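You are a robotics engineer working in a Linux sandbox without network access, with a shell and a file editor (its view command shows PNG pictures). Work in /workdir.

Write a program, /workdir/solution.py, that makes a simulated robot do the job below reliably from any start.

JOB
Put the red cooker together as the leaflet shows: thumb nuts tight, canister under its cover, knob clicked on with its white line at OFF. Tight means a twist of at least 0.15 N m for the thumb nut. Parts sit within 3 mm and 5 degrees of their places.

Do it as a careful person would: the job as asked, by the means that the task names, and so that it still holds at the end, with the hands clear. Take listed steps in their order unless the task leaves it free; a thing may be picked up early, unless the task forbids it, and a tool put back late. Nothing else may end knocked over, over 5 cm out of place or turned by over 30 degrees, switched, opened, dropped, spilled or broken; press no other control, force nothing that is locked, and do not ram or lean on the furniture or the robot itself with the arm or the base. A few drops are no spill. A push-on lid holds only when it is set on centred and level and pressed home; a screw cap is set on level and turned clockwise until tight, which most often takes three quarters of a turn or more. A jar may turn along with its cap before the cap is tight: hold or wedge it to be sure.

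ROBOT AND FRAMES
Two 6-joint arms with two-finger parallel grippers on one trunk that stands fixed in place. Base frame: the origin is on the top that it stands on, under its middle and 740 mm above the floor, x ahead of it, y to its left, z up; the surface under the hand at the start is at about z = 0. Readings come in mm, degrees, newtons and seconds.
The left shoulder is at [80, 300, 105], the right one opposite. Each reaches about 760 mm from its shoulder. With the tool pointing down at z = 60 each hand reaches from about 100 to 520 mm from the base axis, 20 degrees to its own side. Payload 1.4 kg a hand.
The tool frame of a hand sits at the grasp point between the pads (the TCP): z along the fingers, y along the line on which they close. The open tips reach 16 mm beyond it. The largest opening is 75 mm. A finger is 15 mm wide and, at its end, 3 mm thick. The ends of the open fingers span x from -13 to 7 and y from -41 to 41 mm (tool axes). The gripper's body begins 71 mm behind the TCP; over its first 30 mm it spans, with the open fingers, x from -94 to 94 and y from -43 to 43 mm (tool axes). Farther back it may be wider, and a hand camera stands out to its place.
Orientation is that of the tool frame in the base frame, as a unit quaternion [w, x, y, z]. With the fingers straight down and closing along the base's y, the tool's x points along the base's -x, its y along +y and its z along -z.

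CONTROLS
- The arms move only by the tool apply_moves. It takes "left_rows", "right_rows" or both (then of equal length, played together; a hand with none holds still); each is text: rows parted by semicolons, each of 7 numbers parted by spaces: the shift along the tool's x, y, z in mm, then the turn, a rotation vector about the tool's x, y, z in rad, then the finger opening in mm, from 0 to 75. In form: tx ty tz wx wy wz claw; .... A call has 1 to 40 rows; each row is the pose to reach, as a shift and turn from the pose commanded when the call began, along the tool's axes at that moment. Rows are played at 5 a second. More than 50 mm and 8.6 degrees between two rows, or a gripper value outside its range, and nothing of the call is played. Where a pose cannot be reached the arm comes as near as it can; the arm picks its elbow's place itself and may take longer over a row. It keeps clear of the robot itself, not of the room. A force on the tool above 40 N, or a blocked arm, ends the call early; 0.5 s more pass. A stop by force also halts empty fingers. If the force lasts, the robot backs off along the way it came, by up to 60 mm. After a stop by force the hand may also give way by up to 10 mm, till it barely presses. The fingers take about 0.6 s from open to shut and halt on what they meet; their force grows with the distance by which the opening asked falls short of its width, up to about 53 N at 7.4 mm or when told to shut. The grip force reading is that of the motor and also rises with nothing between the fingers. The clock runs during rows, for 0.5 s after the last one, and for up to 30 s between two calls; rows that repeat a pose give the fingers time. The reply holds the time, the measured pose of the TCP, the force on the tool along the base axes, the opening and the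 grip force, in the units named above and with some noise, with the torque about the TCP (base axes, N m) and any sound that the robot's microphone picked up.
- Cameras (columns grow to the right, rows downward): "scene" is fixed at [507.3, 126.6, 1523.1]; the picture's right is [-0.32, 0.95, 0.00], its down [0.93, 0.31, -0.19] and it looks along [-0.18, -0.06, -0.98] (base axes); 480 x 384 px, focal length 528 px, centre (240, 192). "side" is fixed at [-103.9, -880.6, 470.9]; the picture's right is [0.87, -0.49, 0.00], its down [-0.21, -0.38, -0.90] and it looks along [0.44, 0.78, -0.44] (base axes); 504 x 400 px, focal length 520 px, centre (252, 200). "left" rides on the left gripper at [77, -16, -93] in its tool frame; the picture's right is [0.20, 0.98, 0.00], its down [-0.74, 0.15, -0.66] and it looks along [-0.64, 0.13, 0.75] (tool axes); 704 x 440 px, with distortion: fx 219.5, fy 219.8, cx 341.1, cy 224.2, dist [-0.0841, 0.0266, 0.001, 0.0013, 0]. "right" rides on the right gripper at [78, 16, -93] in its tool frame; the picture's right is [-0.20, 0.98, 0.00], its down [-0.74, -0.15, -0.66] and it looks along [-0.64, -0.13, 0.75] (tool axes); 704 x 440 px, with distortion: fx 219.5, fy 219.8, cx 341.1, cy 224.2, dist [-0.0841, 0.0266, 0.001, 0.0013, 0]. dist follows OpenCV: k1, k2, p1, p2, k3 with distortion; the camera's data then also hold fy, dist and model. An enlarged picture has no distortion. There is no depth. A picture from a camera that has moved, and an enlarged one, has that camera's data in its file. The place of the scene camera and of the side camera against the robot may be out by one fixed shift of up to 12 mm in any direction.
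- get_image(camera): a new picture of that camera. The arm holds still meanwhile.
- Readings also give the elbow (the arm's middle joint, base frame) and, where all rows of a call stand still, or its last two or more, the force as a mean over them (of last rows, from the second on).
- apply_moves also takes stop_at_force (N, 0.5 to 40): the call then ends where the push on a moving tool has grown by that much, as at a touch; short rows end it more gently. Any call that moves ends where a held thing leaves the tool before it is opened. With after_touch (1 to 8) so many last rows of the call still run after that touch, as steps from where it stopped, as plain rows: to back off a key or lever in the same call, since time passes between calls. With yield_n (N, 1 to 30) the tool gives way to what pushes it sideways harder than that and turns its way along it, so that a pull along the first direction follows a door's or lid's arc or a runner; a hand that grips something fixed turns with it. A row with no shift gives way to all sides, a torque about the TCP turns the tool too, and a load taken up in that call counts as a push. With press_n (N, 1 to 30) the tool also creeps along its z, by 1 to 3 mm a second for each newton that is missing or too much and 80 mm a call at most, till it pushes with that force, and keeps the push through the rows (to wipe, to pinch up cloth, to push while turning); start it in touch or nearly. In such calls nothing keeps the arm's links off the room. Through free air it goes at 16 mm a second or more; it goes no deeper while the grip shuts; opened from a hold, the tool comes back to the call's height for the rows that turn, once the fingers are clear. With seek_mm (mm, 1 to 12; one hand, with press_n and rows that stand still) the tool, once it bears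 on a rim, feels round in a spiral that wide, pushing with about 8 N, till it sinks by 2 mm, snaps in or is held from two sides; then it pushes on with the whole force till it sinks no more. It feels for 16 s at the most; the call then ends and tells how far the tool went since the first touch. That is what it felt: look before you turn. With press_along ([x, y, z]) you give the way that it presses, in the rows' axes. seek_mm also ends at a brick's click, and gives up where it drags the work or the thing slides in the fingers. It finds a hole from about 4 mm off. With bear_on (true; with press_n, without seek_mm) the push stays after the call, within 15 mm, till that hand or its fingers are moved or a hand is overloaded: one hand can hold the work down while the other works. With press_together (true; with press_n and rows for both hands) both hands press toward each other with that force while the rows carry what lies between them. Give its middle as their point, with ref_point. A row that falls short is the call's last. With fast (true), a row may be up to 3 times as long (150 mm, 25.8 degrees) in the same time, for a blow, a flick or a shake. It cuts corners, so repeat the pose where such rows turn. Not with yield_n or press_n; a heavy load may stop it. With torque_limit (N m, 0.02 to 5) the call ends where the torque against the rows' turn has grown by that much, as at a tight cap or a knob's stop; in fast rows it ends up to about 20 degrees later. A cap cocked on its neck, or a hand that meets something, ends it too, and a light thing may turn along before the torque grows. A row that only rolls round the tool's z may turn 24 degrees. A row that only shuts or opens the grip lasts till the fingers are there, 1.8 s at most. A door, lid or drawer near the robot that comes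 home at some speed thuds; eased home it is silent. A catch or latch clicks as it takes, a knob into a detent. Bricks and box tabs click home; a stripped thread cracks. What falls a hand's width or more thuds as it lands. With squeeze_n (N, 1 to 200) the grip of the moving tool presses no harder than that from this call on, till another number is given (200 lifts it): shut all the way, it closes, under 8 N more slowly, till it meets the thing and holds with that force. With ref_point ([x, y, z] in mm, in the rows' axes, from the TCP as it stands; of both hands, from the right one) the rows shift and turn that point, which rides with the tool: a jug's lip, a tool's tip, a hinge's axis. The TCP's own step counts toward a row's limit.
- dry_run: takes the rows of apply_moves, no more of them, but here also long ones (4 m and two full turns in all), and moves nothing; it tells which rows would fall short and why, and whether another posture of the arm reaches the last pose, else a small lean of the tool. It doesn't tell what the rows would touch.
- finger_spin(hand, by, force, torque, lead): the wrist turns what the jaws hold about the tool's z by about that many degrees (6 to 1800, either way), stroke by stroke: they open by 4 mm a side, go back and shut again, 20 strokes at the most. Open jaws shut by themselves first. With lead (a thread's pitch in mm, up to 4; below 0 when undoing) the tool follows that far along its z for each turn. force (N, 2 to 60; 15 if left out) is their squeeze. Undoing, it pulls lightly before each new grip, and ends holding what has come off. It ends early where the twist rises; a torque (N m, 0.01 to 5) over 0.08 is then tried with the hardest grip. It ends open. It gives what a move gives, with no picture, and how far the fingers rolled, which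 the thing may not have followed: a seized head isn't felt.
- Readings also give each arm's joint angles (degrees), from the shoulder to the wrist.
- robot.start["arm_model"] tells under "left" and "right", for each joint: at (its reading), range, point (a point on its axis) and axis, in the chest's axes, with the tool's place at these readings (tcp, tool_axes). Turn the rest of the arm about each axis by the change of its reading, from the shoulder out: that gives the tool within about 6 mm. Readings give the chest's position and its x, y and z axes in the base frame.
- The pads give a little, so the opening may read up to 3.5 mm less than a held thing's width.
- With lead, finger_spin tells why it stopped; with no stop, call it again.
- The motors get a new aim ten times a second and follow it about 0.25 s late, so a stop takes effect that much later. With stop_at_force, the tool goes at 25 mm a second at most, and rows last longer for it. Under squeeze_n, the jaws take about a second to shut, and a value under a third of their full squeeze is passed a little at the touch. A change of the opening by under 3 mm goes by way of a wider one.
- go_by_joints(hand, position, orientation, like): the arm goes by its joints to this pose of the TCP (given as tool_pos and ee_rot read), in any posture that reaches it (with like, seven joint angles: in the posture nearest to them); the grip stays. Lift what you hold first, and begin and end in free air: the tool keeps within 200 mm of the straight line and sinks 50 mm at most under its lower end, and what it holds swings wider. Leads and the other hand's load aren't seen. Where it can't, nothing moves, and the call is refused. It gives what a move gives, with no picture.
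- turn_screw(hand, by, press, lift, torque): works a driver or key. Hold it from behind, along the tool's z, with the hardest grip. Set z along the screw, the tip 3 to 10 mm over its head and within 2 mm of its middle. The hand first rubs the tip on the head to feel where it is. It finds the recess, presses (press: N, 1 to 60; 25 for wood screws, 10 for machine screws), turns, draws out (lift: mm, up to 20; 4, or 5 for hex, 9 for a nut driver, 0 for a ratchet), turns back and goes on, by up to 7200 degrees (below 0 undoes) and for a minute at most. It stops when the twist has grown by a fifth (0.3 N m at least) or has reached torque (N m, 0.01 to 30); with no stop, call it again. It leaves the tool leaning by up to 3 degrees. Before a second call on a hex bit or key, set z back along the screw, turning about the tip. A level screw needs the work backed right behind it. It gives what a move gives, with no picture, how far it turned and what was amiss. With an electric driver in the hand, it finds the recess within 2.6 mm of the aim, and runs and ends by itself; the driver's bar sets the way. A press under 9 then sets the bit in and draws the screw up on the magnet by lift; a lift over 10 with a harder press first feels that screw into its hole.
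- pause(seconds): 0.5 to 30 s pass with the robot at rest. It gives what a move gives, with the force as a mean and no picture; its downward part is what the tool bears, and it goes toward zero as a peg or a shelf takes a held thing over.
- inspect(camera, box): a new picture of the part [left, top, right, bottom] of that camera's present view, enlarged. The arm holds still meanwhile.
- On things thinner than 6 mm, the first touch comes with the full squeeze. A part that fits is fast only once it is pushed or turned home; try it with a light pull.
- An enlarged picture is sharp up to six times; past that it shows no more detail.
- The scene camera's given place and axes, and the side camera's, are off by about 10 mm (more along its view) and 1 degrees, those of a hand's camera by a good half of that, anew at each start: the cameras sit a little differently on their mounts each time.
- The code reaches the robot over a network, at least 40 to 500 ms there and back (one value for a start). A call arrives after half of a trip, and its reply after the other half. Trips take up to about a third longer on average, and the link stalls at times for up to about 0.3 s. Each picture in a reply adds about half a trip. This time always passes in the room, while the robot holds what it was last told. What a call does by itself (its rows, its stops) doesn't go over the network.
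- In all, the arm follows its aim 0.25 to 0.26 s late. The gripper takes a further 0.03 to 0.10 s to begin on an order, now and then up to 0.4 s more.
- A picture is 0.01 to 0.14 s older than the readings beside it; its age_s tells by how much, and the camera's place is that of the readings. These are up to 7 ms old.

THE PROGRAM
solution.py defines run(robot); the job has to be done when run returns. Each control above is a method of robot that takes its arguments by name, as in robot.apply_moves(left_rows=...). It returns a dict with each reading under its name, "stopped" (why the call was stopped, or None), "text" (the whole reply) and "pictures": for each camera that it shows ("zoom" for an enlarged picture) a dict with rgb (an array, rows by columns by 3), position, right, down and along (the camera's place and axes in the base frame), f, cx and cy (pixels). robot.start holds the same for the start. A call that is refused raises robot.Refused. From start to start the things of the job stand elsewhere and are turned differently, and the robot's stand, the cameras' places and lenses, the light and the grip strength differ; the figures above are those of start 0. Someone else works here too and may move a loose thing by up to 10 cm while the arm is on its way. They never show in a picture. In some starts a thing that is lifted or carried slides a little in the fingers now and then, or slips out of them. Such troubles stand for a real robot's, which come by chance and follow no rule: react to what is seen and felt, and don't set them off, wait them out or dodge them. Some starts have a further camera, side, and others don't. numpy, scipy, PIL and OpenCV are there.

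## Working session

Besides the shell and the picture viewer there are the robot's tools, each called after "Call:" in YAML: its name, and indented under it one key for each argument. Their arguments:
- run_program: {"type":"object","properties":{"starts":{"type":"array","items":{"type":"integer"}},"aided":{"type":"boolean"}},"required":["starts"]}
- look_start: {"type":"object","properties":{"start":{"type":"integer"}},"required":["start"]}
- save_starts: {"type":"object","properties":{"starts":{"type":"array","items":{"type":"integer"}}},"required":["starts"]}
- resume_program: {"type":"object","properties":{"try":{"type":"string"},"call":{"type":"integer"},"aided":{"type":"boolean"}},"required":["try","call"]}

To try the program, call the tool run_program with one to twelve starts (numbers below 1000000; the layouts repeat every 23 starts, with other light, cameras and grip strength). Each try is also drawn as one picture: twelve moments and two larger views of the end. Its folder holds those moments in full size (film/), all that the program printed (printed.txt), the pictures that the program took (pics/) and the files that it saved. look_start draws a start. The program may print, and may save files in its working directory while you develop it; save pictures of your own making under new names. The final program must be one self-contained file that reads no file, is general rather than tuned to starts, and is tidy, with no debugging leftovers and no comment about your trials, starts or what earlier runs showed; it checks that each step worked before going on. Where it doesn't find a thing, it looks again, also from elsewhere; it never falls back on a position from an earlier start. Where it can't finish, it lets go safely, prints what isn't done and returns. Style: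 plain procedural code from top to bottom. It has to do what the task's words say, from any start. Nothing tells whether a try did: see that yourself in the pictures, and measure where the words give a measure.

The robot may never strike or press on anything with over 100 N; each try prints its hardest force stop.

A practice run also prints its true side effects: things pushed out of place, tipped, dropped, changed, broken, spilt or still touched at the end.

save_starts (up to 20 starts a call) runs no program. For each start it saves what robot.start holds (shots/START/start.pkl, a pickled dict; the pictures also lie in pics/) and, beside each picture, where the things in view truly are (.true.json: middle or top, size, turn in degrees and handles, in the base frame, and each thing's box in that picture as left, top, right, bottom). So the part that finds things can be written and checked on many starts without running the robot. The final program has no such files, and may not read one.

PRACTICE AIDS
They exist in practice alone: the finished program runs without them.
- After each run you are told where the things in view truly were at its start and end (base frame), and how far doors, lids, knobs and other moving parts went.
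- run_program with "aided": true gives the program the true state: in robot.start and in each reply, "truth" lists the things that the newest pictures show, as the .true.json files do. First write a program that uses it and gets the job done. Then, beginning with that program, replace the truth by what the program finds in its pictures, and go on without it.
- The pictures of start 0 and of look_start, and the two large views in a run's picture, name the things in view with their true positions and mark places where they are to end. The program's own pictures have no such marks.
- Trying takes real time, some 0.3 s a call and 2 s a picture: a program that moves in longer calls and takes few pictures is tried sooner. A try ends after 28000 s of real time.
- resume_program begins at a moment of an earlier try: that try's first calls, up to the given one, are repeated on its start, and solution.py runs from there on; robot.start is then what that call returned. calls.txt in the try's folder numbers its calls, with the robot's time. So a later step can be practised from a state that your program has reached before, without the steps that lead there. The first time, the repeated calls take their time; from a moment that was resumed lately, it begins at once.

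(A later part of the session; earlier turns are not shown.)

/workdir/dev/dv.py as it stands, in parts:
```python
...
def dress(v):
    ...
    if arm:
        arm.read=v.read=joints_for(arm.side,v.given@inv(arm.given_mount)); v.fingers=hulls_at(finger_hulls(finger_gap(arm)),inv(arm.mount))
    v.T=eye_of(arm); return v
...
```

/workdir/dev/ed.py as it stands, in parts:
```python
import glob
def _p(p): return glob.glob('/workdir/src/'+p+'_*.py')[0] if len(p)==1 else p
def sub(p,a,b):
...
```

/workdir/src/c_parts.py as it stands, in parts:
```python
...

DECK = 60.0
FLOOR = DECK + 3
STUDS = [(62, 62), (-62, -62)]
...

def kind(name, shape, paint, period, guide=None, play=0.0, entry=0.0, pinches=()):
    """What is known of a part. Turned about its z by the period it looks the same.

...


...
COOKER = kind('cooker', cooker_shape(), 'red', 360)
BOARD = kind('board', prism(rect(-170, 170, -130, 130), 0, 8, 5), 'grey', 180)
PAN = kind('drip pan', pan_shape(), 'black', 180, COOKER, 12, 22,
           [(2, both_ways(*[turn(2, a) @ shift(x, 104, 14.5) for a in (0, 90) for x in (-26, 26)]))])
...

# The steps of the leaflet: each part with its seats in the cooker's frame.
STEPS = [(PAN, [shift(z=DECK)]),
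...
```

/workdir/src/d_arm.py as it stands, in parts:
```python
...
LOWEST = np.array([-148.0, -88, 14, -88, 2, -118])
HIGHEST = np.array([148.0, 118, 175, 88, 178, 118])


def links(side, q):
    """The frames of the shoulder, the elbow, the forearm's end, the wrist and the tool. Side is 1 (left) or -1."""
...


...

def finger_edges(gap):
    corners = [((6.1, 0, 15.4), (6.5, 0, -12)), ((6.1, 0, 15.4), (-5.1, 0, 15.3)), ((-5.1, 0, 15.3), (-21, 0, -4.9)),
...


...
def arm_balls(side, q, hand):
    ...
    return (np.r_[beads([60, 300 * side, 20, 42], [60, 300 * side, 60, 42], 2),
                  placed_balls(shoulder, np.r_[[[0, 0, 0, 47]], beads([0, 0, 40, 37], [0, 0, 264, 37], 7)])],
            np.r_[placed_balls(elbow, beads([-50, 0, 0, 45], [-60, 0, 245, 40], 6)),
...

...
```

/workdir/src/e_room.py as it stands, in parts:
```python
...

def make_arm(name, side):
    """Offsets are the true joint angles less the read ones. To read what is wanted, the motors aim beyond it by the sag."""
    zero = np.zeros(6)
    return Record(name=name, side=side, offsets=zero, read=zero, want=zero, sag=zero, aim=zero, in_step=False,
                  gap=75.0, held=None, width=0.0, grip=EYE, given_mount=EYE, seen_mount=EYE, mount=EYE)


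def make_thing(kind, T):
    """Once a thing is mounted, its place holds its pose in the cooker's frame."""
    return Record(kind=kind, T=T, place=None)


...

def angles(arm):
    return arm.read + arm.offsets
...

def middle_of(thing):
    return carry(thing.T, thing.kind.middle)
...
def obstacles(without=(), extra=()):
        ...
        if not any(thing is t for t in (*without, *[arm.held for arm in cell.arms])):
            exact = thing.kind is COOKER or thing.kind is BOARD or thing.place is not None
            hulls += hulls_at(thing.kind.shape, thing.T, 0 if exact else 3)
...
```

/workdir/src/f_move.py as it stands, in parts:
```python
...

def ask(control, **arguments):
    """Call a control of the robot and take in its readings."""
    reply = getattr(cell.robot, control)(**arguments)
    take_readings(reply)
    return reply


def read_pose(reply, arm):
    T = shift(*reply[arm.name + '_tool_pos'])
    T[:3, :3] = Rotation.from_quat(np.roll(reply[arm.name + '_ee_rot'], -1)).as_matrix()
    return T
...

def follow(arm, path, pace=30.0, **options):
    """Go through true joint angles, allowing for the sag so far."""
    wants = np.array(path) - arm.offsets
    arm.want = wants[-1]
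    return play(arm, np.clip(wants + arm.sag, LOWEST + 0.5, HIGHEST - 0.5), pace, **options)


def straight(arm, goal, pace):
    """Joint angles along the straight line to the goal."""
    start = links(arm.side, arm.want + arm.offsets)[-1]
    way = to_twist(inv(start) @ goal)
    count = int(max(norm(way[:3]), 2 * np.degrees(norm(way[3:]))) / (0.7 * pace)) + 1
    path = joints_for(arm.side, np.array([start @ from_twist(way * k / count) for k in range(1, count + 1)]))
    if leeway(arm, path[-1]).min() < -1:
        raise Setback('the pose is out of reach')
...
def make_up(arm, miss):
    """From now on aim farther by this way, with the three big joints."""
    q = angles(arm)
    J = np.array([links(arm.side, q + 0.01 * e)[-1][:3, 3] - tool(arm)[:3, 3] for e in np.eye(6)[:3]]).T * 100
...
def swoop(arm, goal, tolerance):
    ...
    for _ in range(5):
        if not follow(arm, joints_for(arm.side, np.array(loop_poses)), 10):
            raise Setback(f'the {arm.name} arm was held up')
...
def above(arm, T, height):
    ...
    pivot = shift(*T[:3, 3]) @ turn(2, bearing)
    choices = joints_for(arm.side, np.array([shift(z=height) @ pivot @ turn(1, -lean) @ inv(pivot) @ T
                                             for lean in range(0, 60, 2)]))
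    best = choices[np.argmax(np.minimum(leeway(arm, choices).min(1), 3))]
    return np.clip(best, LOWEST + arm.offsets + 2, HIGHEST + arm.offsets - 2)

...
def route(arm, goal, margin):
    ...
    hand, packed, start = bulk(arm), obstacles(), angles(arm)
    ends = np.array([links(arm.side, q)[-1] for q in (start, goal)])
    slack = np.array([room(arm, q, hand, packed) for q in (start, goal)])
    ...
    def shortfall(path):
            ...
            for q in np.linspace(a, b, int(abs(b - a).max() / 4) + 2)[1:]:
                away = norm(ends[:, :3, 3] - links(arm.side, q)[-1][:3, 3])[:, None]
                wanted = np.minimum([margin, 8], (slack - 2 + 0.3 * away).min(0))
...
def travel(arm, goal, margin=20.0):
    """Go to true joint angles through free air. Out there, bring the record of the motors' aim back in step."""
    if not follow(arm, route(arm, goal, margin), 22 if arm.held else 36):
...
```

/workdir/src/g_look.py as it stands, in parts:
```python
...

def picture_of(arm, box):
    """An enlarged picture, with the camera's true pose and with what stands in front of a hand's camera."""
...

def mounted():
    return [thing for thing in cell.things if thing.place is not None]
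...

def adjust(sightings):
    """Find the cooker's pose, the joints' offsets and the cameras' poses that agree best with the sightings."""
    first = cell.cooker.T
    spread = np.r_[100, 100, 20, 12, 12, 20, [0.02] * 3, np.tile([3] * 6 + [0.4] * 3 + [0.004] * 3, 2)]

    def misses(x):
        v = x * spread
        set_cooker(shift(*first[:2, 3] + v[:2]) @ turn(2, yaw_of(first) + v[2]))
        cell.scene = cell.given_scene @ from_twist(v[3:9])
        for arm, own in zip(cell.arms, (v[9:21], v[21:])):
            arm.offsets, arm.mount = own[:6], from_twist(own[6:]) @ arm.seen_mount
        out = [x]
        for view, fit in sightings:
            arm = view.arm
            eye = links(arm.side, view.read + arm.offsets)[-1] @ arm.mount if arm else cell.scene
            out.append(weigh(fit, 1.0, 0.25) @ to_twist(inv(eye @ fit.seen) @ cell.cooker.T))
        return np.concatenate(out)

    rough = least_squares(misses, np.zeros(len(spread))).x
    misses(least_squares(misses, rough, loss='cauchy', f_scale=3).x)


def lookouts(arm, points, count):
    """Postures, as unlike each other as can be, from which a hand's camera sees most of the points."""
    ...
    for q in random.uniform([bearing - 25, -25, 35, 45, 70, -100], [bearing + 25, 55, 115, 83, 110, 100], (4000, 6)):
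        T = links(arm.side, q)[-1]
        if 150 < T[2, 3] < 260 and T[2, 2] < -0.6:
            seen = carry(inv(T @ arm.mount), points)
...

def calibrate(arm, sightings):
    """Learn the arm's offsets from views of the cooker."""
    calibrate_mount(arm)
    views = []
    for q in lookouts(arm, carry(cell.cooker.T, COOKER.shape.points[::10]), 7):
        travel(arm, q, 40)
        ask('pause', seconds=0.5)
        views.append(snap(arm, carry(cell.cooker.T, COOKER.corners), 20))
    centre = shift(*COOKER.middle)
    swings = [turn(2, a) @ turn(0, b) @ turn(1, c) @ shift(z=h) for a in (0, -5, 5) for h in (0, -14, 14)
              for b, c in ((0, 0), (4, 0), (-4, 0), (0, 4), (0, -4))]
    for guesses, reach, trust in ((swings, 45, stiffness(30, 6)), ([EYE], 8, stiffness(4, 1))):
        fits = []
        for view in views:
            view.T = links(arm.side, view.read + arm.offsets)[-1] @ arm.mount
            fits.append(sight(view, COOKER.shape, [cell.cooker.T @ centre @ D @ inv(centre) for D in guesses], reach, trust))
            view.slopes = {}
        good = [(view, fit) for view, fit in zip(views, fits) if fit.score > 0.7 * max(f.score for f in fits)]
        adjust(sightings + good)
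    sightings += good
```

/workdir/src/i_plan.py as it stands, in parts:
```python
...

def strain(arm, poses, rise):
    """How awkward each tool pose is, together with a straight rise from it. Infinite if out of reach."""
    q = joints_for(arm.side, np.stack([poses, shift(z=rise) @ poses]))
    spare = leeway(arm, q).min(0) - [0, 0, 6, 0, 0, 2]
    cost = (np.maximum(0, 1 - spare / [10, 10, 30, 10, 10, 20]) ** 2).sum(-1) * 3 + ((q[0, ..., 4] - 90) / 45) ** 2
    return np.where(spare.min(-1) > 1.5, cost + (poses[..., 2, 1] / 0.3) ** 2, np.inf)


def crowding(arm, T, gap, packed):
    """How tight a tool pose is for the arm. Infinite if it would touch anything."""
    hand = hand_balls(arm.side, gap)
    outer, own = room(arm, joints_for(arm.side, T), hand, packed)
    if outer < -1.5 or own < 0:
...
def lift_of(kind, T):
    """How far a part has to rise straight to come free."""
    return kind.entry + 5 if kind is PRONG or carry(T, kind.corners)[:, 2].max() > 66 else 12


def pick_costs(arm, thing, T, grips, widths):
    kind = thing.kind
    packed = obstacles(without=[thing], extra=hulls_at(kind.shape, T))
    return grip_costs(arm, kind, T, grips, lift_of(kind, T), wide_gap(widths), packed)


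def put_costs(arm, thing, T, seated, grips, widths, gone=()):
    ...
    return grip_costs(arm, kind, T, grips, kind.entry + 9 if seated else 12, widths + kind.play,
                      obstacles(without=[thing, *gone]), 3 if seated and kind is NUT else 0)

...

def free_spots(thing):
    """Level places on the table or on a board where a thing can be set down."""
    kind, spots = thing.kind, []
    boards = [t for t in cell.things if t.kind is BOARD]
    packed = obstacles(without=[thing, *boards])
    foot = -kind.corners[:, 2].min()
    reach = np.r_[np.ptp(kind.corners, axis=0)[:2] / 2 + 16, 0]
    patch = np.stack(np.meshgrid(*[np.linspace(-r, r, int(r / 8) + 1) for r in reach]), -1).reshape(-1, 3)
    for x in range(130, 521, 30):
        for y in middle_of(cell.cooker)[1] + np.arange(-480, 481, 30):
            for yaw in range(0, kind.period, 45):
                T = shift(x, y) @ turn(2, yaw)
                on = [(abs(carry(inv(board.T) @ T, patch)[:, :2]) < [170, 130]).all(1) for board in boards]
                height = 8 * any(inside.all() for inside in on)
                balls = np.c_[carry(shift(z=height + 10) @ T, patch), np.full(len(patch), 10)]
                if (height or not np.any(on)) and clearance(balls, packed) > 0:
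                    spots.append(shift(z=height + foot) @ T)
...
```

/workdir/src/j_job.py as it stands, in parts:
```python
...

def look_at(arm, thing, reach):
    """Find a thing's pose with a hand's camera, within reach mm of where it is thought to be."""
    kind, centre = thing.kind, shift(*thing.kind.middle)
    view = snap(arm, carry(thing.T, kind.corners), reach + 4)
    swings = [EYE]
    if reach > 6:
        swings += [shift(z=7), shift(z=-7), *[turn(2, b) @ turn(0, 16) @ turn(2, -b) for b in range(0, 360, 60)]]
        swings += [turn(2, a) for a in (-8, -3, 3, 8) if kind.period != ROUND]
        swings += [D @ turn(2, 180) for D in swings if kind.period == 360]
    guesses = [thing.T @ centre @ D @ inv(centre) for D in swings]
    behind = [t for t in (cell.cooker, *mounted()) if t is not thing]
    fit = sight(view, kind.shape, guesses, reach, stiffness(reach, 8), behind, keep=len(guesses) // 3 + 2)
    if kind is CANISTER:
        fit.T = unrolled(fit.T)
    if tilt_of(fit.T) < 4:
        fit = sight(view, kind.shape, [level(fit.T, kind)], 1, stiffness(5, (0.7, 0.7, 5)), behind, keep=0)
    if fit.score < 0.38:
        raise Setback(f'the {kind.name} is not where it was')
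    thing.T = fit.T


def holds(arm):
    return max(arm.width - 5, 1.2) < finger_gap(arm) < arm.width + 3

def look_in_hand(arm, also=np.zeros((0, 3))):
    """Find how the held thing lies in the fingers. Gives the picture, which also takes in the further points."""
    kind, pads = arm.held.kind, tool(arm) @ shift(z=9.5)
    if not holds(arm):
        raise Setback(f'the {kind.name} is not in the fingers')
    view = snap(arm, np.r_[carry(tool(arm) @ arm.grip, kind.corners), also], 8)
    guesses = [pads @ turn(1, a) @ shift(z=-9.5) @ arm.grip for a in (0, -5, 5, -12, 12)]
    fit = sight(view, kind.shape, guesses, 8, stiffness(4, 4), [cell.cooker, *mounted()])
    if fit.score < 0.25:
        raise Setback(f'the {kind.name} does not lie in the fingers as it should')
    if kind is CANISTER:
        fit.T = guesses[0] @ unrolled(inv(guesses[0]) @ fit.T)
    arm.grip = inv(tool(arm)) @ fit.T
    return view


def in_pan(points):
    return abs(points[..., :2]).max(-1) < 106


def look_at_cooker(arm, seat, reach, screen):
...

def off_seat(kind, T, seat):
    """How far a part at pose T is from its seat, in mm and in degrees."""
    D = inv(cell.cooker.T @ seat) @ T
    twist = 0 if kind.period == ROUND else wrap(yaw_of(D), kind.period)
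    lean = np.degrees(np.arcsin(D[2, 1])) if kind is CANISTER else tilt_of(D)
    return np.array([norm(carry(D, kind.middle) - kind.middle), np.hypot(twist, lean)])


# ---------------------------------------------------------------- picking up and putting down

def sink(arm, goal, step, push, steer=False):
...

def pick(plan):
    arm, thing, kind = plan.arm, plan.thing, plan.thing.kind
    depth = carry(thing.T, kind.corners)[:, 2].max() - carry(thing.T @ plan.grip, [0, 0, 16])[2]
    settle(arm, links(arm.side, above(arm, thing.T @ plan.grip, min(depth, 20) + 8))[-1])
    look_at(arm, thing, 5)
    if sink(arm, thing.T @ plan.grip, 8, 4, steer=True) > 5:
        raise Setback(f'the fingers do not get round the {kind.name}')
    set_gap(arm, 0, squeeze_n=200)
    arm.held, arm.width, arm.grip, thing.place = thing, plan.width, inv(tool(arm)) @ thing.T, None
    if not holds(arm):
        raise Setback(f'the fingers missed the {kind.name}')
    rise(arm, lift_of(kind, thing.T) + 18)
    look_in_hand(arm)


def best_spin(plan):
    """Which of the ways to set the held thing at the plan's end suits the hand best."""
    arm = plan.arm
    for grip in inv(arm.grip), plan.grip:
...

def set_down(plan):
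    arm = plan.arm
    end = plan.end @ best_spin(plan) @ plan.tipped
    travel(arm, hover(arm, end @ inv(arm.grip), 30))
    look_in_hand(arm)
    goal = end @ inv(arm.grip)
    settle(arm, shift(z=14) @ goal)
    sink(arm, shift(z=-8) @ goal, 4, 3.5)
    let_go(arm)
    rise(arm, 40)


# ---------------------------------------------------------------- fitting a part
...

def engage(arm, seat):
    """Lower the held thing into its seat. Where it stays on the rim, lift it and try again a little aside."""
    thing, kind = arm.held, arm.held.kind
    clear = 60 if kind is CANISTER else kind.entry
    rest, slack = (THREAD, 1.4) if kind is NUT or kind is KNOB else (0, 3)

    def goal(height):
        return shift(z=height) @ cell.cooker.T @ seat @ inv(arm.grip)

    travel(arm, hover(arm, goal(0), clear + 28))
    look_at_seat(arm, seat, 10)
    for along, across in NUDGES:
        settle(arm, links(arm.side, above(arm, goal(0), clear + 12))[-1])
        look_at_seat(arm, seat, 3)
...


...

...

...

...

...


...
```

```bash
cd /workdir/dev; cp -r ../src ../tmp/src_018; cat > p1.py <<'E'
from ed import *
import re
# ---- kinematics in read angles
sub('d',"np.r_[[[0, 0, 0, 47]], beads([0, 0, 40, 37], [0, 0, 264, 37], 7)]","np.r_[[[4, 0, 0, 62]], beads([0, 0, 40, 37], [0, 0, 264, 37], 7)]")
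func('''
def make_arm(name, side):
    """The true joint angles differ from the read ones by the offsets, and the whole hand is off by the drift.

    For the readings to come out as wanted, the motors have to aim beyond them by the sag.
    """
    zero = np.zeros(6)
    return Record(name=name, side=side, offsets=zero, drift=np.zeros(3), read=zero, want=zero, sag=zero, aim=zero,
                  in_step=False, gap=75.0, held=None, width=0.0, grip=EYE, first_grip=EYE,
                  given_mount=EYE, seen_mount=EYE, mount=EYE)
''')
between('e','def angles(arm)','def middle_of','''def pose_at(arm, q):
    """The tool's true pose when the joints read q."""
    return shift(*arm.drift) @ links(arm.side, q + arm.offsets)[-1]


def joints_at(arm, T):
    return joints_for(arm.side, shift(*-arm.drift) @ T) - arm.offsets


def tool(arm):
    return pose_at(arm, arm.read)


def body_at(arm, q, hand):
    foot, forearm, balls = arm_balls(arm.side, q + arm.offsets, hand)
    return foot, forearm + [*arm.drift, 0], balls + [*arm.drift, 0]


''')
drop('leeway')
sub('d','def finger_edges','''def leeway(q):
    """How far each joint stays from the ends of its range."""
    return np.minimum(q - LOWEST, HIGHEST - q)


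def folded(bearing):
    return np.array([bearing, -55, 138, 25, 90, 0.0])


def finger_edges''')
func('''
def room(arm, q, hand, packed, alone=False):
    """The least distance from the arm to the obstacles, and to the robot itself. Alone, the other arm is folded away."""
    foot, forearm, balls = body_at(arm, q, hand)
    moving, mate = np.r_[forearm, balls], other(arm)
    mate_balls = np.concatenate(body_at(mate, folded(-20) if alone else mate.read, hand_balls(mate.side, mate.gap)[::2]))
    as_read = arm_balls(arm.side, q, hand)
    return (clearance(np.r_[foot[-2:], moving], packed),
            min(separation(foot, balls) + 8, separation(as_read[0], as_read[2]), separation(moving, mate_balls) - 20))
''')
sub('e',"thing.kind is COOKER or thing.kind is BOARD or thing.place","thing.kind is COOKER or thing.place")
for f in 'fgij':
    import glob
    p=glob.glob('/workdir/src/'+f+'_*.py')[0]; s=open(p).read()
    s=s.replace('leeway(arm, ','leeway(').replace('angles(arm)','arm.read')
    open(p,'w').write(s)
func('''
def ask(control, **arguments):
    """Call a control of the robot and take in its readings."""
    try:
        reply = getattr(cell.robot, control)(**arguments)
    except cell.robot.Refused as refusal:
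        raise Setback(f'{control} was refused: {refusal}') from None
    take_readings(reply)
    return reply
''')
func('''
def follow(arm, path, pace=30.0, **options):
    """Go through these readings of the joints, allowing for the sag so far."""
    arm.want = path[-1]
    return play(arm, np.clip(np.array(path) + arm.sag, LOWEST + 0.5, HIGHEST - 0.5), pace, **options)
''')
sub('f',"start = links(arm.side, arm.want + arm.offsets)[-1]","start = pose_at(arm, arm.want)")
sub('f',"path = joints_for(arm.side, np.array([start","path = joints_at(arm, np.array([start")
sub('f',"""    q = arm.read
    J = np.array([links(arm.side, q + 0.01 * e)[-1][:3, 3] - tool(arm)[:3, 3] for e in np.eye(6)[:3]]).T * 100""","""    J = np.array([(pose_at(arm, arm.read + 0.01 * e) - tool(arm))[:3, 3] for e in np.eye(6)[:3]]).T * 100""")
sub('f',"joints_for(arm.side, np.array(loop_poses))","joints_at(arm, np.array(loop_poses))")
sub('f',"""    choices = joints_for(arm.side, np.array([shift(z=height) @ pivot @ turn(1, -lean) @ inv(pivot) @ T
                                             for lean in range(0, 60, 2)]))""","""    choices = joints_at(arm, np.array([shift(z=height) @ pivot @ turn(1, -lean) @ inv(pivot) @ T for lean in range(0, 60, 2)]))""")
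sub('f',"LOWEST + arm.offsets + 2, HIGHEST + arm.offsets - 2","LOWEST + 2, HIGHEST - 2")
sub('f',"ends = np.array([links(arm.side, q)[-1] for q","ends = np.array([pose_at(arm, q) for q")
sub('f',"links(arm.side, q)[-1][:3, 3])[:, None]","pose_at(arm, q)[:3, 3])[:, None]")
sub('f',"Go to true joint angles through free air.","Go to joint angles through free air.")
func('''
def park(arm, bearings=(-45, -25)):
    """Fold the arm away, at the first of the bearings where there is room."""
    hand, packed = bulk(arm), obstacles()
    q = folded(next((b for b in bearings if min(room(arm, folded(b), hand, packed)) > 20), 0))
    if abs(q - arm.read).max() > 8:
        travel(arm, q)
''')
sub('g',"        T = links(arm.side, q)[-1]\n        if 150","        T = pose_at(arm, q)\n        if 150")
func('''
def adjust(sightings):
    """Find the cooker's pose, the arms' errors and the cameras' poses that agree best with the sightings."""
    first = cell.cooker.T
    spread = np.r_[100, 100, 20, 12, 12, 20, [0.02] * 3, np.tile(np.repeat([0.8, 3, 4, 0.4, 0.004], 3), 2)]
    roots = [weigh(fit, 1, 0.3) if view.arm else weigh(fit, (2, 2, 6), (3, 3, 0.3)) for view, fit in sightings]

    def misses(x, weights):
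        v = x * spread
        set_cooker(shift(*first[:2, 3] + v[:2]) @ turn(2, yaw_of(first) + v[2]))
        cell.scene = cell.given_scene @ from_twist(v[3:9])
        for arm, own in zip(cell.arms, (v[9:24], v[24:])):
            arm.offsets, arm.mount = own[:6], from_twist(own[9:]) @ arm.seen_mount
            arm.drift = own[6:9] + (links(arm.side, READY)[-1] - links(arm.side, READY + arm.offsets)[-1])[:3, 3]
        return np.concatenate([x] + [weight * root @ to_twist(inv(eye_for(view) @ fit.seen) @ cell.cooker.T)
                                     for (view, fit), root, weight in zip(sightings, roots, weights)])

    x, even = np.zeros(len(spread)), np.ones(len(sightings))
    weights = even
    for _ in range(4):
        x = least_squares(misses, x, method='lm', ftol=1e-3, args=(weights,)).x
        weights = 1 / np.hypot(1, norm(misses(x, even)[len(x):].reshape(-1, 6)) / 4)
''')
sub('d',"def links(side, q)","def links(side, q)")
sub('d',"HIGHEST = np.array([148.0, 118, 175, 88, 178, 118])\n","HIGHEST = np.array([148.0, 118, 175, 88, 178, 118])\nREADY = np.array([0.0, 25, 73, 82, 90, 0])  # about here the tool's position reads truest\n")
sub('g','def picture_of','''def eye_for(view):
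    """Where a picture was taken from, by what is known now."""
    return pose_at(view.arm, view.read) @ view.arm.mount if view.arm else cell.scene


def picture_of''')
func('''
def calibrate(arm, sightings):
    """Learn the arm's errors from views of the cooker, searching less widely as the views come to agree."""
    calibrate_mount(arm)
    views = []
    for q in lookouts(arm, carry(cell.cooker.T, COOKER.shape.points[::10]), 7):
        travel(arm, q, 40)
        ask('pause', seconds=0.5)
        views.append(snap(arm, carry(cell.cooker.T, COOKER.corners), 30))
    random, centre = np.random.default_rng(0), shift(*COOKER.middle)
    fits, doubt = [Record(score=0.0)] * len(views), 1.0
    for _ in range(7):
        for k, view in enumerate(views):
            view.T = eye_for(view)
            swings = random.normal(0, doubt, (int(50 * doubt), 6)) * [15, 15, 12, 0.05, 0.05, 0.05]
            guesses = [cell.cooker.T @ centre @ from_twist(v) @ inv(centre) for v in (np.zeros(6), *swings)]
            fit = sight(view, COOKER.shape, guesses, 45 * doubt, stiffness(30, 6))
            fit = sight(view, COOKER.shape, [fit.T], 4, stiffness(10, 2), keep=1)
            fits[k], view.slopes = max(fits[k], fit, key=lambda f: f.score), {}
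        least = max(0.42, (0.7 + 0.2 * doubt) * max(fit.score for fit in fits))
        good = [(view, fit) for view, fit in zip(views, fits) if fit.score > least]
        adjust(sightings + good)
        doubt *= 0.35 if len(good) > 1 else 1
        if doubt < 0.1:
            return sightings + good
    raise Setback(f'the {arm.name} hand camera does not make out the cooker')
''')
# ---- planner
func('''
def strain(arm, poses, rise):
    """How awkward each tool pose is, together with a straight rise from it. Infinite if out of reach."""
    q = joints_at(arm, np.stack([poses, shift(z=rise) @ poses]))
    spare = leeway(q).min(0) - [0, 0, 6, 0, 0, 2]
    cost = (np.maximum(0, 1 - spare / [10, 10, 30, 10, 10, 20]) ** 2).sum(-1) * 3 + ((q[0, ..., 4] - 90) / 45) ** 2
    for failed in arm.failures:
        cost = cost + 3 * np.exp(-(((poses - failed)[..., :2, :] * [3, 3, 3, 0.03]) ** 2).sum((-1, -2)))
    return np.where(spare.min(-1) > 1.5, cost + (poses[..., 2, 1] / 0.3) ** 2, np.inf)
''')
sub('e',"given_mount=EYE, seen_mount=EYE, mount=EYE)","failures=[], given_mount=EYE, seen_mount=EYE, mount=EYE)")
sub('i',"room(arm, joints_for(arm.side, T), hand, packed)","room(arm, joints_at(arm, T), hand, packed, alone=True)")
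func('''
def pick_costs(arm, thing, T, grips, widths):
    kind = thing.kind
    packed = obstacles(without=[thing], extra=hulls_at(kind.shape, T) + [ground_under(kind, T)])
    return grip_costs(arm, kind, T, grips, lift_of(kind, T), wide_gap(widths), packed)
''')
sub('i','def pick_costs','''def ground_under(kind, T):
    """The plane of the table or board on which a part lies."""
    return np.array([[0, 0, 1, 2 - min(carry(T, kind.corners)[:, 2].min(), BOARD)]])


def pick_costs''')
sub('i',"obstacles(without=[thing, *gone]), 3","obstacles([thing, *gone], [ground_under(kind, T)]), 3")
sub('i',"return kind.entry + 5 if kind is PRONG or carry(T, kind.corners)[:, 2].max() > 66 else 12","return kind.entry + 10 if kind is PRONG or carry(T, kind.corners)[:, 2].max() > 70 else 12")
func('''
def free_spots(thing):
    """Places on the table or on a board that were seen to be bare and are large enough for a thing."""
    kind, spots = thing.kind, []
    packed = obstacles(without=[thing])
    reach = np.r_[np.ptp(kind.corners, axis=0)[:2] / 2 + 12, 0]
    patch = np.stack(np.meshgrid(*[np.linspace(-r, r, int(r / 4) + 1) for r in reach]), -1).reshape(-1, 3)
    for x in range(130, 521, 30):
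        for y in middle_of(cell.cooker)[1] + np.arange(-480, 481, 30):
            for yaw in range(0, kind.period, 45):
                T = shift(x, y) @ turn(2, yaw)
                balls = np.c_[carry(shift(z=12) @ T, patch), np.full(len(patch), 10)]
                if cell.bare[plan_index(balls)].all() and clearance(balls, packed) > 0:
                    spots.append(shift(z=BOARD / 2 - kind.corners[:, 2].min()) @ T)
    return spots
''')
sub('c',"BOARD = kind('board', prism(rect(-170, 170, -130, 130), 0, 8, 5), 'grey', 180)\n","")
sub('c',"DECK = 60.0\n","BOARD = 8.0\nDECK = 60.0\n")
between('c','def kind(name','# The steps of the leaflet','''def kind(name, shape, paint, period, count=1, lies=(), guide=None, play=0.0, entry=0.0, peek=0.0, pinches=()):
    """What is known of a part. Turned about its z by the period it looks the same. It also lies rolled about its x.

    The guide is the part that centres it. The fingers open by play to let go of it. It is lined up at the height
    peek over its seat, and engages at the height entry. Its pinches come in groups with its width there, the best first.
    """
    middle = (shape.points.min(0) + shape.points.max(0)) / 2
    corners = shape.points[ConvexHull(shape.points).vertices]
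    rests = [turn(0, roll) @ shift(*-middle) for roll in (0, *lies)]
    grips = [(grip_at(pinch, lean), width, ((lean - 8) / 22) ** 2 + rank)
             for rank, (width, group) in enumerate(pinches) for pinch in group for lean in range(-65, 71, 5)]
    return Record(name=name, shape=shape, paint=paint, period=period, count=count, guide=guide, play=play, entry=entry,
                  peek=peek or entry + 12, middle=middle, corners=corners, radius=norm(corners - middle).max(),
                  rests=[shift(z=-carry(T, corners)[:, 2].min()) @ T for T in rests],
                  spins=np.array(all_round(EYE, period)), grips=np.array([g[0] for g in grips]),
                  widths=np.array([g[1] for g in grips]), dislike=np.array([g[2] for g in grips]))


ACROSS = turn(2, 90)
COOKER = kind('cooker', cooker_shape(), 'red', 360)
PAN = kind('drip pan', pan_shape(), 'black', 180, guide=COOKER, play=12, entry=13, peek=16,
           pinches=[(2, both_ways(*[turn(2, a) @ shift(x, 104, 14.5) for a in (0, 90) for x in (-26, 26)]))])
NUT = kind('thumb nut', nut_shape(), 'brass', ROUND, count=2, lies=(54, 90, 180), guide=COOKER, play=14, entry=9.5,
           pinches=[(26, [shift(z=13)])])
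BASE = kind('burner base', base_shape(), 'steel', ROUND, guide=COOKER, play=12, entry=19, pinches=[(56, [shift(z=13.5)])])
RING = kind('flame ring', ring_shape(), 'brass', ROUND, guide=BASE, play=12, entry=7, pinches=[(58, [shift(z=10.5)])])
CAP = kind('burner cap', cap_shape(), 'black', ROUND, guide=RING, play=12, entry=9, pinches=[(58, [shift(z=14.5)])])
PRONG = kind('pot prong', prong_shape(), 'black', 360, count=4, lies=(90, -90), guide=PAN, play=14, entry=14,
             pinches=[(5.8, both_ways(shift(11, 0, 38)))])
KNOB = kind('control knob', knob_shape(), 'black', 360, guide=COOKER, play=14, entry=10,
            pinches=[(11.6, both_ways(shift(z=20))), (35.8, both_ways(shift(z=20) @ ACROSS))])
CANISTER = kind('gas canister', canister_shape(), 'blue', 360, guide=COOKER, play=6, entry=28, peek=70,
                pinches=[(50, both_ways(*[shift(0, y, 2) @ ACROSS for y in ys])) for ys in ([8], [-20, 36])])
COVER = kind('canister cover', cover_shape(), 'red', 180, guide=COOKER, play=14, entry=6,
             pinches=[(11.6, [shift(z=18) @ ACROSS]), (55.6, [shift(z=18)])])

''')
# ---- job
func('''
def look_at(arm, thing, reach):
    """Find a thing's pose with a hand's camera, within reach mm of where it is thought to be."""
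    kind, centre = thing.kind, shift(*thing.kind.middle)
    view = snap(arm, carry(thing.T, kind.corners), reach + 4)
    swings = [EYE]
    if reach > 6:
        swings += [shift(z=7), shift(z=-7), *[turn(2, b) @ turn(0, 16) @ turn(2, -b) for b in range(0, 360, 60)]]
        swings += [turn(2, a) for a in (-8, -3, 3, 8) if kind.period != ROUND]
        swings += [D @ turn(2, 180) for D in swings if kind.period == 360]
    guesses = [thing.T @ centre @ D @ inv(centre) for D in swings]
    m, behind = showing(kind, thing.T), [t for t in (cell.cooker, *mounted()) if t is not thing]
    fit = sight(view, m, guesses, reach, stiffness(reach, 8), behind, keep=len(guesses) // 3 + 2)
    if kind is CANISTER:
        fit.T = unrolled(fit.T)
    if tilt_of(fit.T) < 25:
        upright = sight(view, m, [level(fit.T, kind)], 2, stiffness(5, (0.7, 0.7, 5)), behind, keep=1)
        fit = upright if upright.score > fit.score - 0.05 else fit
    if fit.score < 0.38:
        raise Setback(f'the {kind.name} is not where it was')
    thing.T = fit.T
''')
func('''
def look_in_hand(arm, also=np.zeros((0, 3))):
    """Find how the held thing lies in the fingers. Gives the picture, which also takes in the further points."""
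    kind, pads, behind = arm.held.kind, tool(arm) @ shift(z=9.5), [cell.cooker, *mounted()]
    if not holds(arm):
        raise Setback(f'the {kind.name} is not in the fingers')
    view = snap(arm, np.r_[carry(tool(arm) @ arm.grip, kind.corners), also], 8)
    guesses = [pads @ turn(1, a) @ shift(z=-9.5) @ arm.grip for a in (0, -5, 5, -12, 12)]
    slid = sight(view, kind.shape, guesses, 8, stiffness(4, 4), behind)
    kept = sight(view, kind.shape, [tool(arm) @ arm.first_grip], 1, stiffness(0.6, 0.5), behind, keep=0)
    fit = slid if slid.score > kept.score + 0.05 else kept
    if fit.score < 0.25:
        raise Setback(f'the {kind.name} does not lie in the fingers as it should')
    if kind is CANISTER:
        fit.T = guesses[0] @ unrolled(inv(guesses[0]) @ fit.T)
    arm.grip = inv(tool(arm)) @ fit.T
    if fit is slid:
        arm.first_grip = arm.grip
    return view
''')
between('j','def off_seat','# ---------------------------------------------------------------- picking','''def off_seat(kind, T, seat):
    """How far a part at pose T is from its seat: sideways, upward at its highest corner, and in degrees."""
    D = inv(cell.cooker.T @ seat) @ T
    twist = 0 if kind.period == ROUND else wrap(yaw_of(D), kind.period)
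    D = unrolled(D) if kind is CANISTER else D
    return np.array([norm((carry(D, kind.middle) - kind.middle)[:2]), (carry(D, kind.corners) - kind.corners)[:, 2].max(),
                     np.hypot(twist, tilt_of(D))])


''')
func('''
def pick(plan):
    arm, thing, kind = plan.arm, plan.thing, plan.thing.kind
    depth = carry(thing.T, kind.corners)[:, 2].max() - carry(thing.T @ plan.grip, [0, 0, 16])[2]
    settle(arm, pose_at(arm, above(arm, thing.T @ plan.grip, min(depth, 20) + 8)))
    look_at(arm, thing, 5)
    if sink(arm, thing.T @ plan.grip, 8, 4, steer=True) > 5:
        raise Setback(f'the fingers do not get round the {kind.name}')
    set_gap(arm, 0, squeeze_n=200)
    grip = inv(tool(arm)) @ thing.T
    pinch = grip @ plan.grip
    squared = shift(pinch[0, 3], 0, pinch[2, 3]) @ swing(pinch[:3, 1], EYE[1, :3]) @ shift(*-pinch[:3, 3]) @ grip
    arm.held, arm.width, arm.grip, arm.first_grip, thing.place = thing, plan.width, squared, squared, None
    if not holds(arm):
        raise Setback(f'the fingers missed the {kind.name}')
    rise(arm, lift_of(kind, thing.T) + 15)
    look_in_hand(arm)
''')
func('''
def set_down(plan):
    arm = plan.arm
    end = plan.end @ best_spin(plan) @ plan.tipped
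    travel(arm, hover(arm, end @ inv(arm.grip), 34))
    look_in_hand(arm)
    goal = end @ inv(arm.grip)
    settle(arm, shift(z=16) @ goal)
    sink(arm, shift(z=-12) @ goal, 4, 3.5)
    let_go(arm)
    rise(arm, 40)
''')
func('''
def engage(arm, seat):
    """Lower the held thing into its seat. Where it stays on the rim, lift it and try again a little aside."""
    thing, kind = arm.held, arm.held.kind
    rest = THREAD if kind is NUT or kind is KNOB else 0

    def goal(height):
        return shift(z=height) @ cell.cooker.T @ seat @ inv(arm.grip)

    travel(arm, hover(arm, goal(0), 50 if kind is PAN else kind.peek + 16))
    look_at_seat(arm, seat, 10)
    for along, across in NUDGES:
        settle(arm, pose_at(arm, above(arm, goal(0), kind.peek)))
        look_at_seat(arm, seat, 3)
        nudge = shift(*carry(turn(2, yaw_of(tool(arm) @ turn(1, 180))), [along, across, 0]))
        swoop(arm, nudge @ goal(kind.entry + 2.5), 0.45 if kind.radius < 50 else 0.7)
        sink(arm, nudge @ goal(rest - 2), 6, 3.5)
        look_at_cooker(arm, seat, 4, thing)
        look_in_hand(arm)
        if (off_seat(kind, tool(arm) @ arm.grip, seat) < [5, rest + 0.55 * (kind.entry - rest), 6]).all():
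            return
        rise(arm, kind.peek - 4)
    raise Setback(f'the {kind.name} does not go into its place')
''')
sub('j',"joints_for(arm.side, np.array(way))","joints_at(arm, np.array(way))")
between('j',"    print('off', off_seat","def move_part",'''    if (off_seat(kind, thing.T, seat) > [3 + kind.radius / 100, min(0.6 * kind.entry, 2 + kind.radius / 20), 4]).any():
        raise Setback(f'the {kind.name} does not sit in its place')
    thing.place = seat


''')
between('j',"def do_step","def wake",'''def stow(arm):
    """Set down what a hand still holds, on the free spot that suits it best."""
    thing, grips = arm.held, inv(arm.grip)[None]
    spots = sorted(free_spots(thing), key=lambda T: grip_costs(arm, thing.kind, T, grips, 15)[0][0])[:20]
    costs = [put_costs(arm, thing, T, False, grips, np.array([arm.width]))[0][0] for T in [thing.T, *spots]]
    end = [thing.T, *spots][np.argmin(costs)]
    set_down(Record(arm=arm, thing=thing, end=end, tipped=EYE, grip=grips[0], seated=False))


def clear_hands():
    """Empty both hands and lift them clear."""
    ask('pause', seconds=1)
    for arm in cell.arms:
        if arm.held and holds(arm):
            rise(arm, 30)
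            stow(arm)
        elif tool(arm)[2, 2] < -0.4:
            arm.held = None
            set_gap(arm, max(arm.gap, finger_gap(arm) + 8))
            rise(arm, 40)


def do_step(kind, seats):
    """Fill the seats. After a setback, clear the hands and look for the loose parts anew."""
    upset = False
    for _ in range(5 * len(seats) + 6):
        try:
            if upset:
                clear_hands()
            if upset or missing(kind):
                survey()
            upset = False
            move_part(kind, seats)
        except Setback as setback:
            print(f'Setback: {setback}.')
            upset = True
            for arm in cell.arms:
                arm.failures.append(tool(arm))
        if all(holder_of(kind, seat) for seat in seats):
            return True
    return False


''')
sub('j',"    plan = plan_step(kind, seats)\n","    if not loose(kind):\n        raise Setback(f'no {kind.name} is to be seen')\n    plan = plan_step(kind, seats)\n")
sub('j',"cell.things, cell.fixtures, cell.cooker = [], [], None","cell.things, cell.fixtures, cell.cooker, cell.bare = [], [], None, np.zeros(PLAN.shape[:2], bool)")
between('j',"def get_ready",None,'''def get_ready():
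    """Find the cooker and the parts, and calibrate the cameras and arms against the cooker."""
    survey()
    view = snap(None, carry(cell.cooker.T, COOKER.corners), 30)
    sightings = [(view, sight(view, COOKER.shape, [cell.cooker.T], 8, stiffness(25, 1.5)))]
    for arm in cell.arms[::-1]:
        park(other(arm))
        sightings = calibrate(arm, sightings)
    survey()


def run(robot):
    wake(robot)
    get_ready()
    for kind, seats in STEPS:
        do_step(kind, seats)
    for arm in cell.arms:
        park(arm)
''')
sub('g','def mounted','''def showing(kind, T):
    """A part's model at rest. An upright prong has its foot hidden in a socket."""
    socketed = kind is PRONG and tilt_of(T) < 38
    return portion(kind.shape, lambda points: points[:, 2] > PRONG.entry) if socketed else kind.shape


def mounted''')
E
python3 p1.py; grep -n "joints_for\|offsets\|links(" ../src/[e-j]_*.py | cut -c1-150
```

```text
../src/e_room.py:13:    """The true joint angles differ from the read ones by the offsets, and the whole hand is off by the drift.
../src/e_room.py:18:    return Record(name=name, side=side, offsets=zero, drift=np.zeros(3), read=zero, want=zero, sag=zero, aim=zero,
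../src/e_room.py:34:    return shift(*arm.drift) @ links(arm.side, q + arm.offsets)[-1]
../src/e_room.py:38:    return joints_for(arm.side, shift(*-arm.drift) @ T) - arm.offsets
../src/e_room.py:46:    foot, forearm, balls = arm_balls(arm.side, q + arm.offsets, hand)
../src/f_move.py:27:        arm.read = joints_for(arm.side, read_pose(reply, arm))
../src/f_move.py:42:        poses = [links(arm.side, q)[-1] for q in np.linspace(rows[-1], aim, 7)]
../src/f_move.py:48:        back = inv(links(arm.side, arm.aim)[-1])
../src/f_move.py:49:        text = '; '.join(' '.join(f'{v:.5f}' for v in (*to_twist(back @ links(arm.side, q)[-1]), arm.gap))
../src/f_move.py:175:        T = links(arm.side, arm.aim)[-1]
../src/g_look.py:21:        arm.read = view.read = joints_for(arm.side, view.T @ inv(arm.given_mount))
../src/g_look.py:120:            arm.offsets, arm.mount = own[:6], from_twist(own[9:]) @ arm.seen_mount
../src/g_look.py:121:            arm.drift = own[6:9] + (links(arm.side, READY)[-1] - links(arm.side, READY + arm.offsets)[-1])[:3, 3]
```

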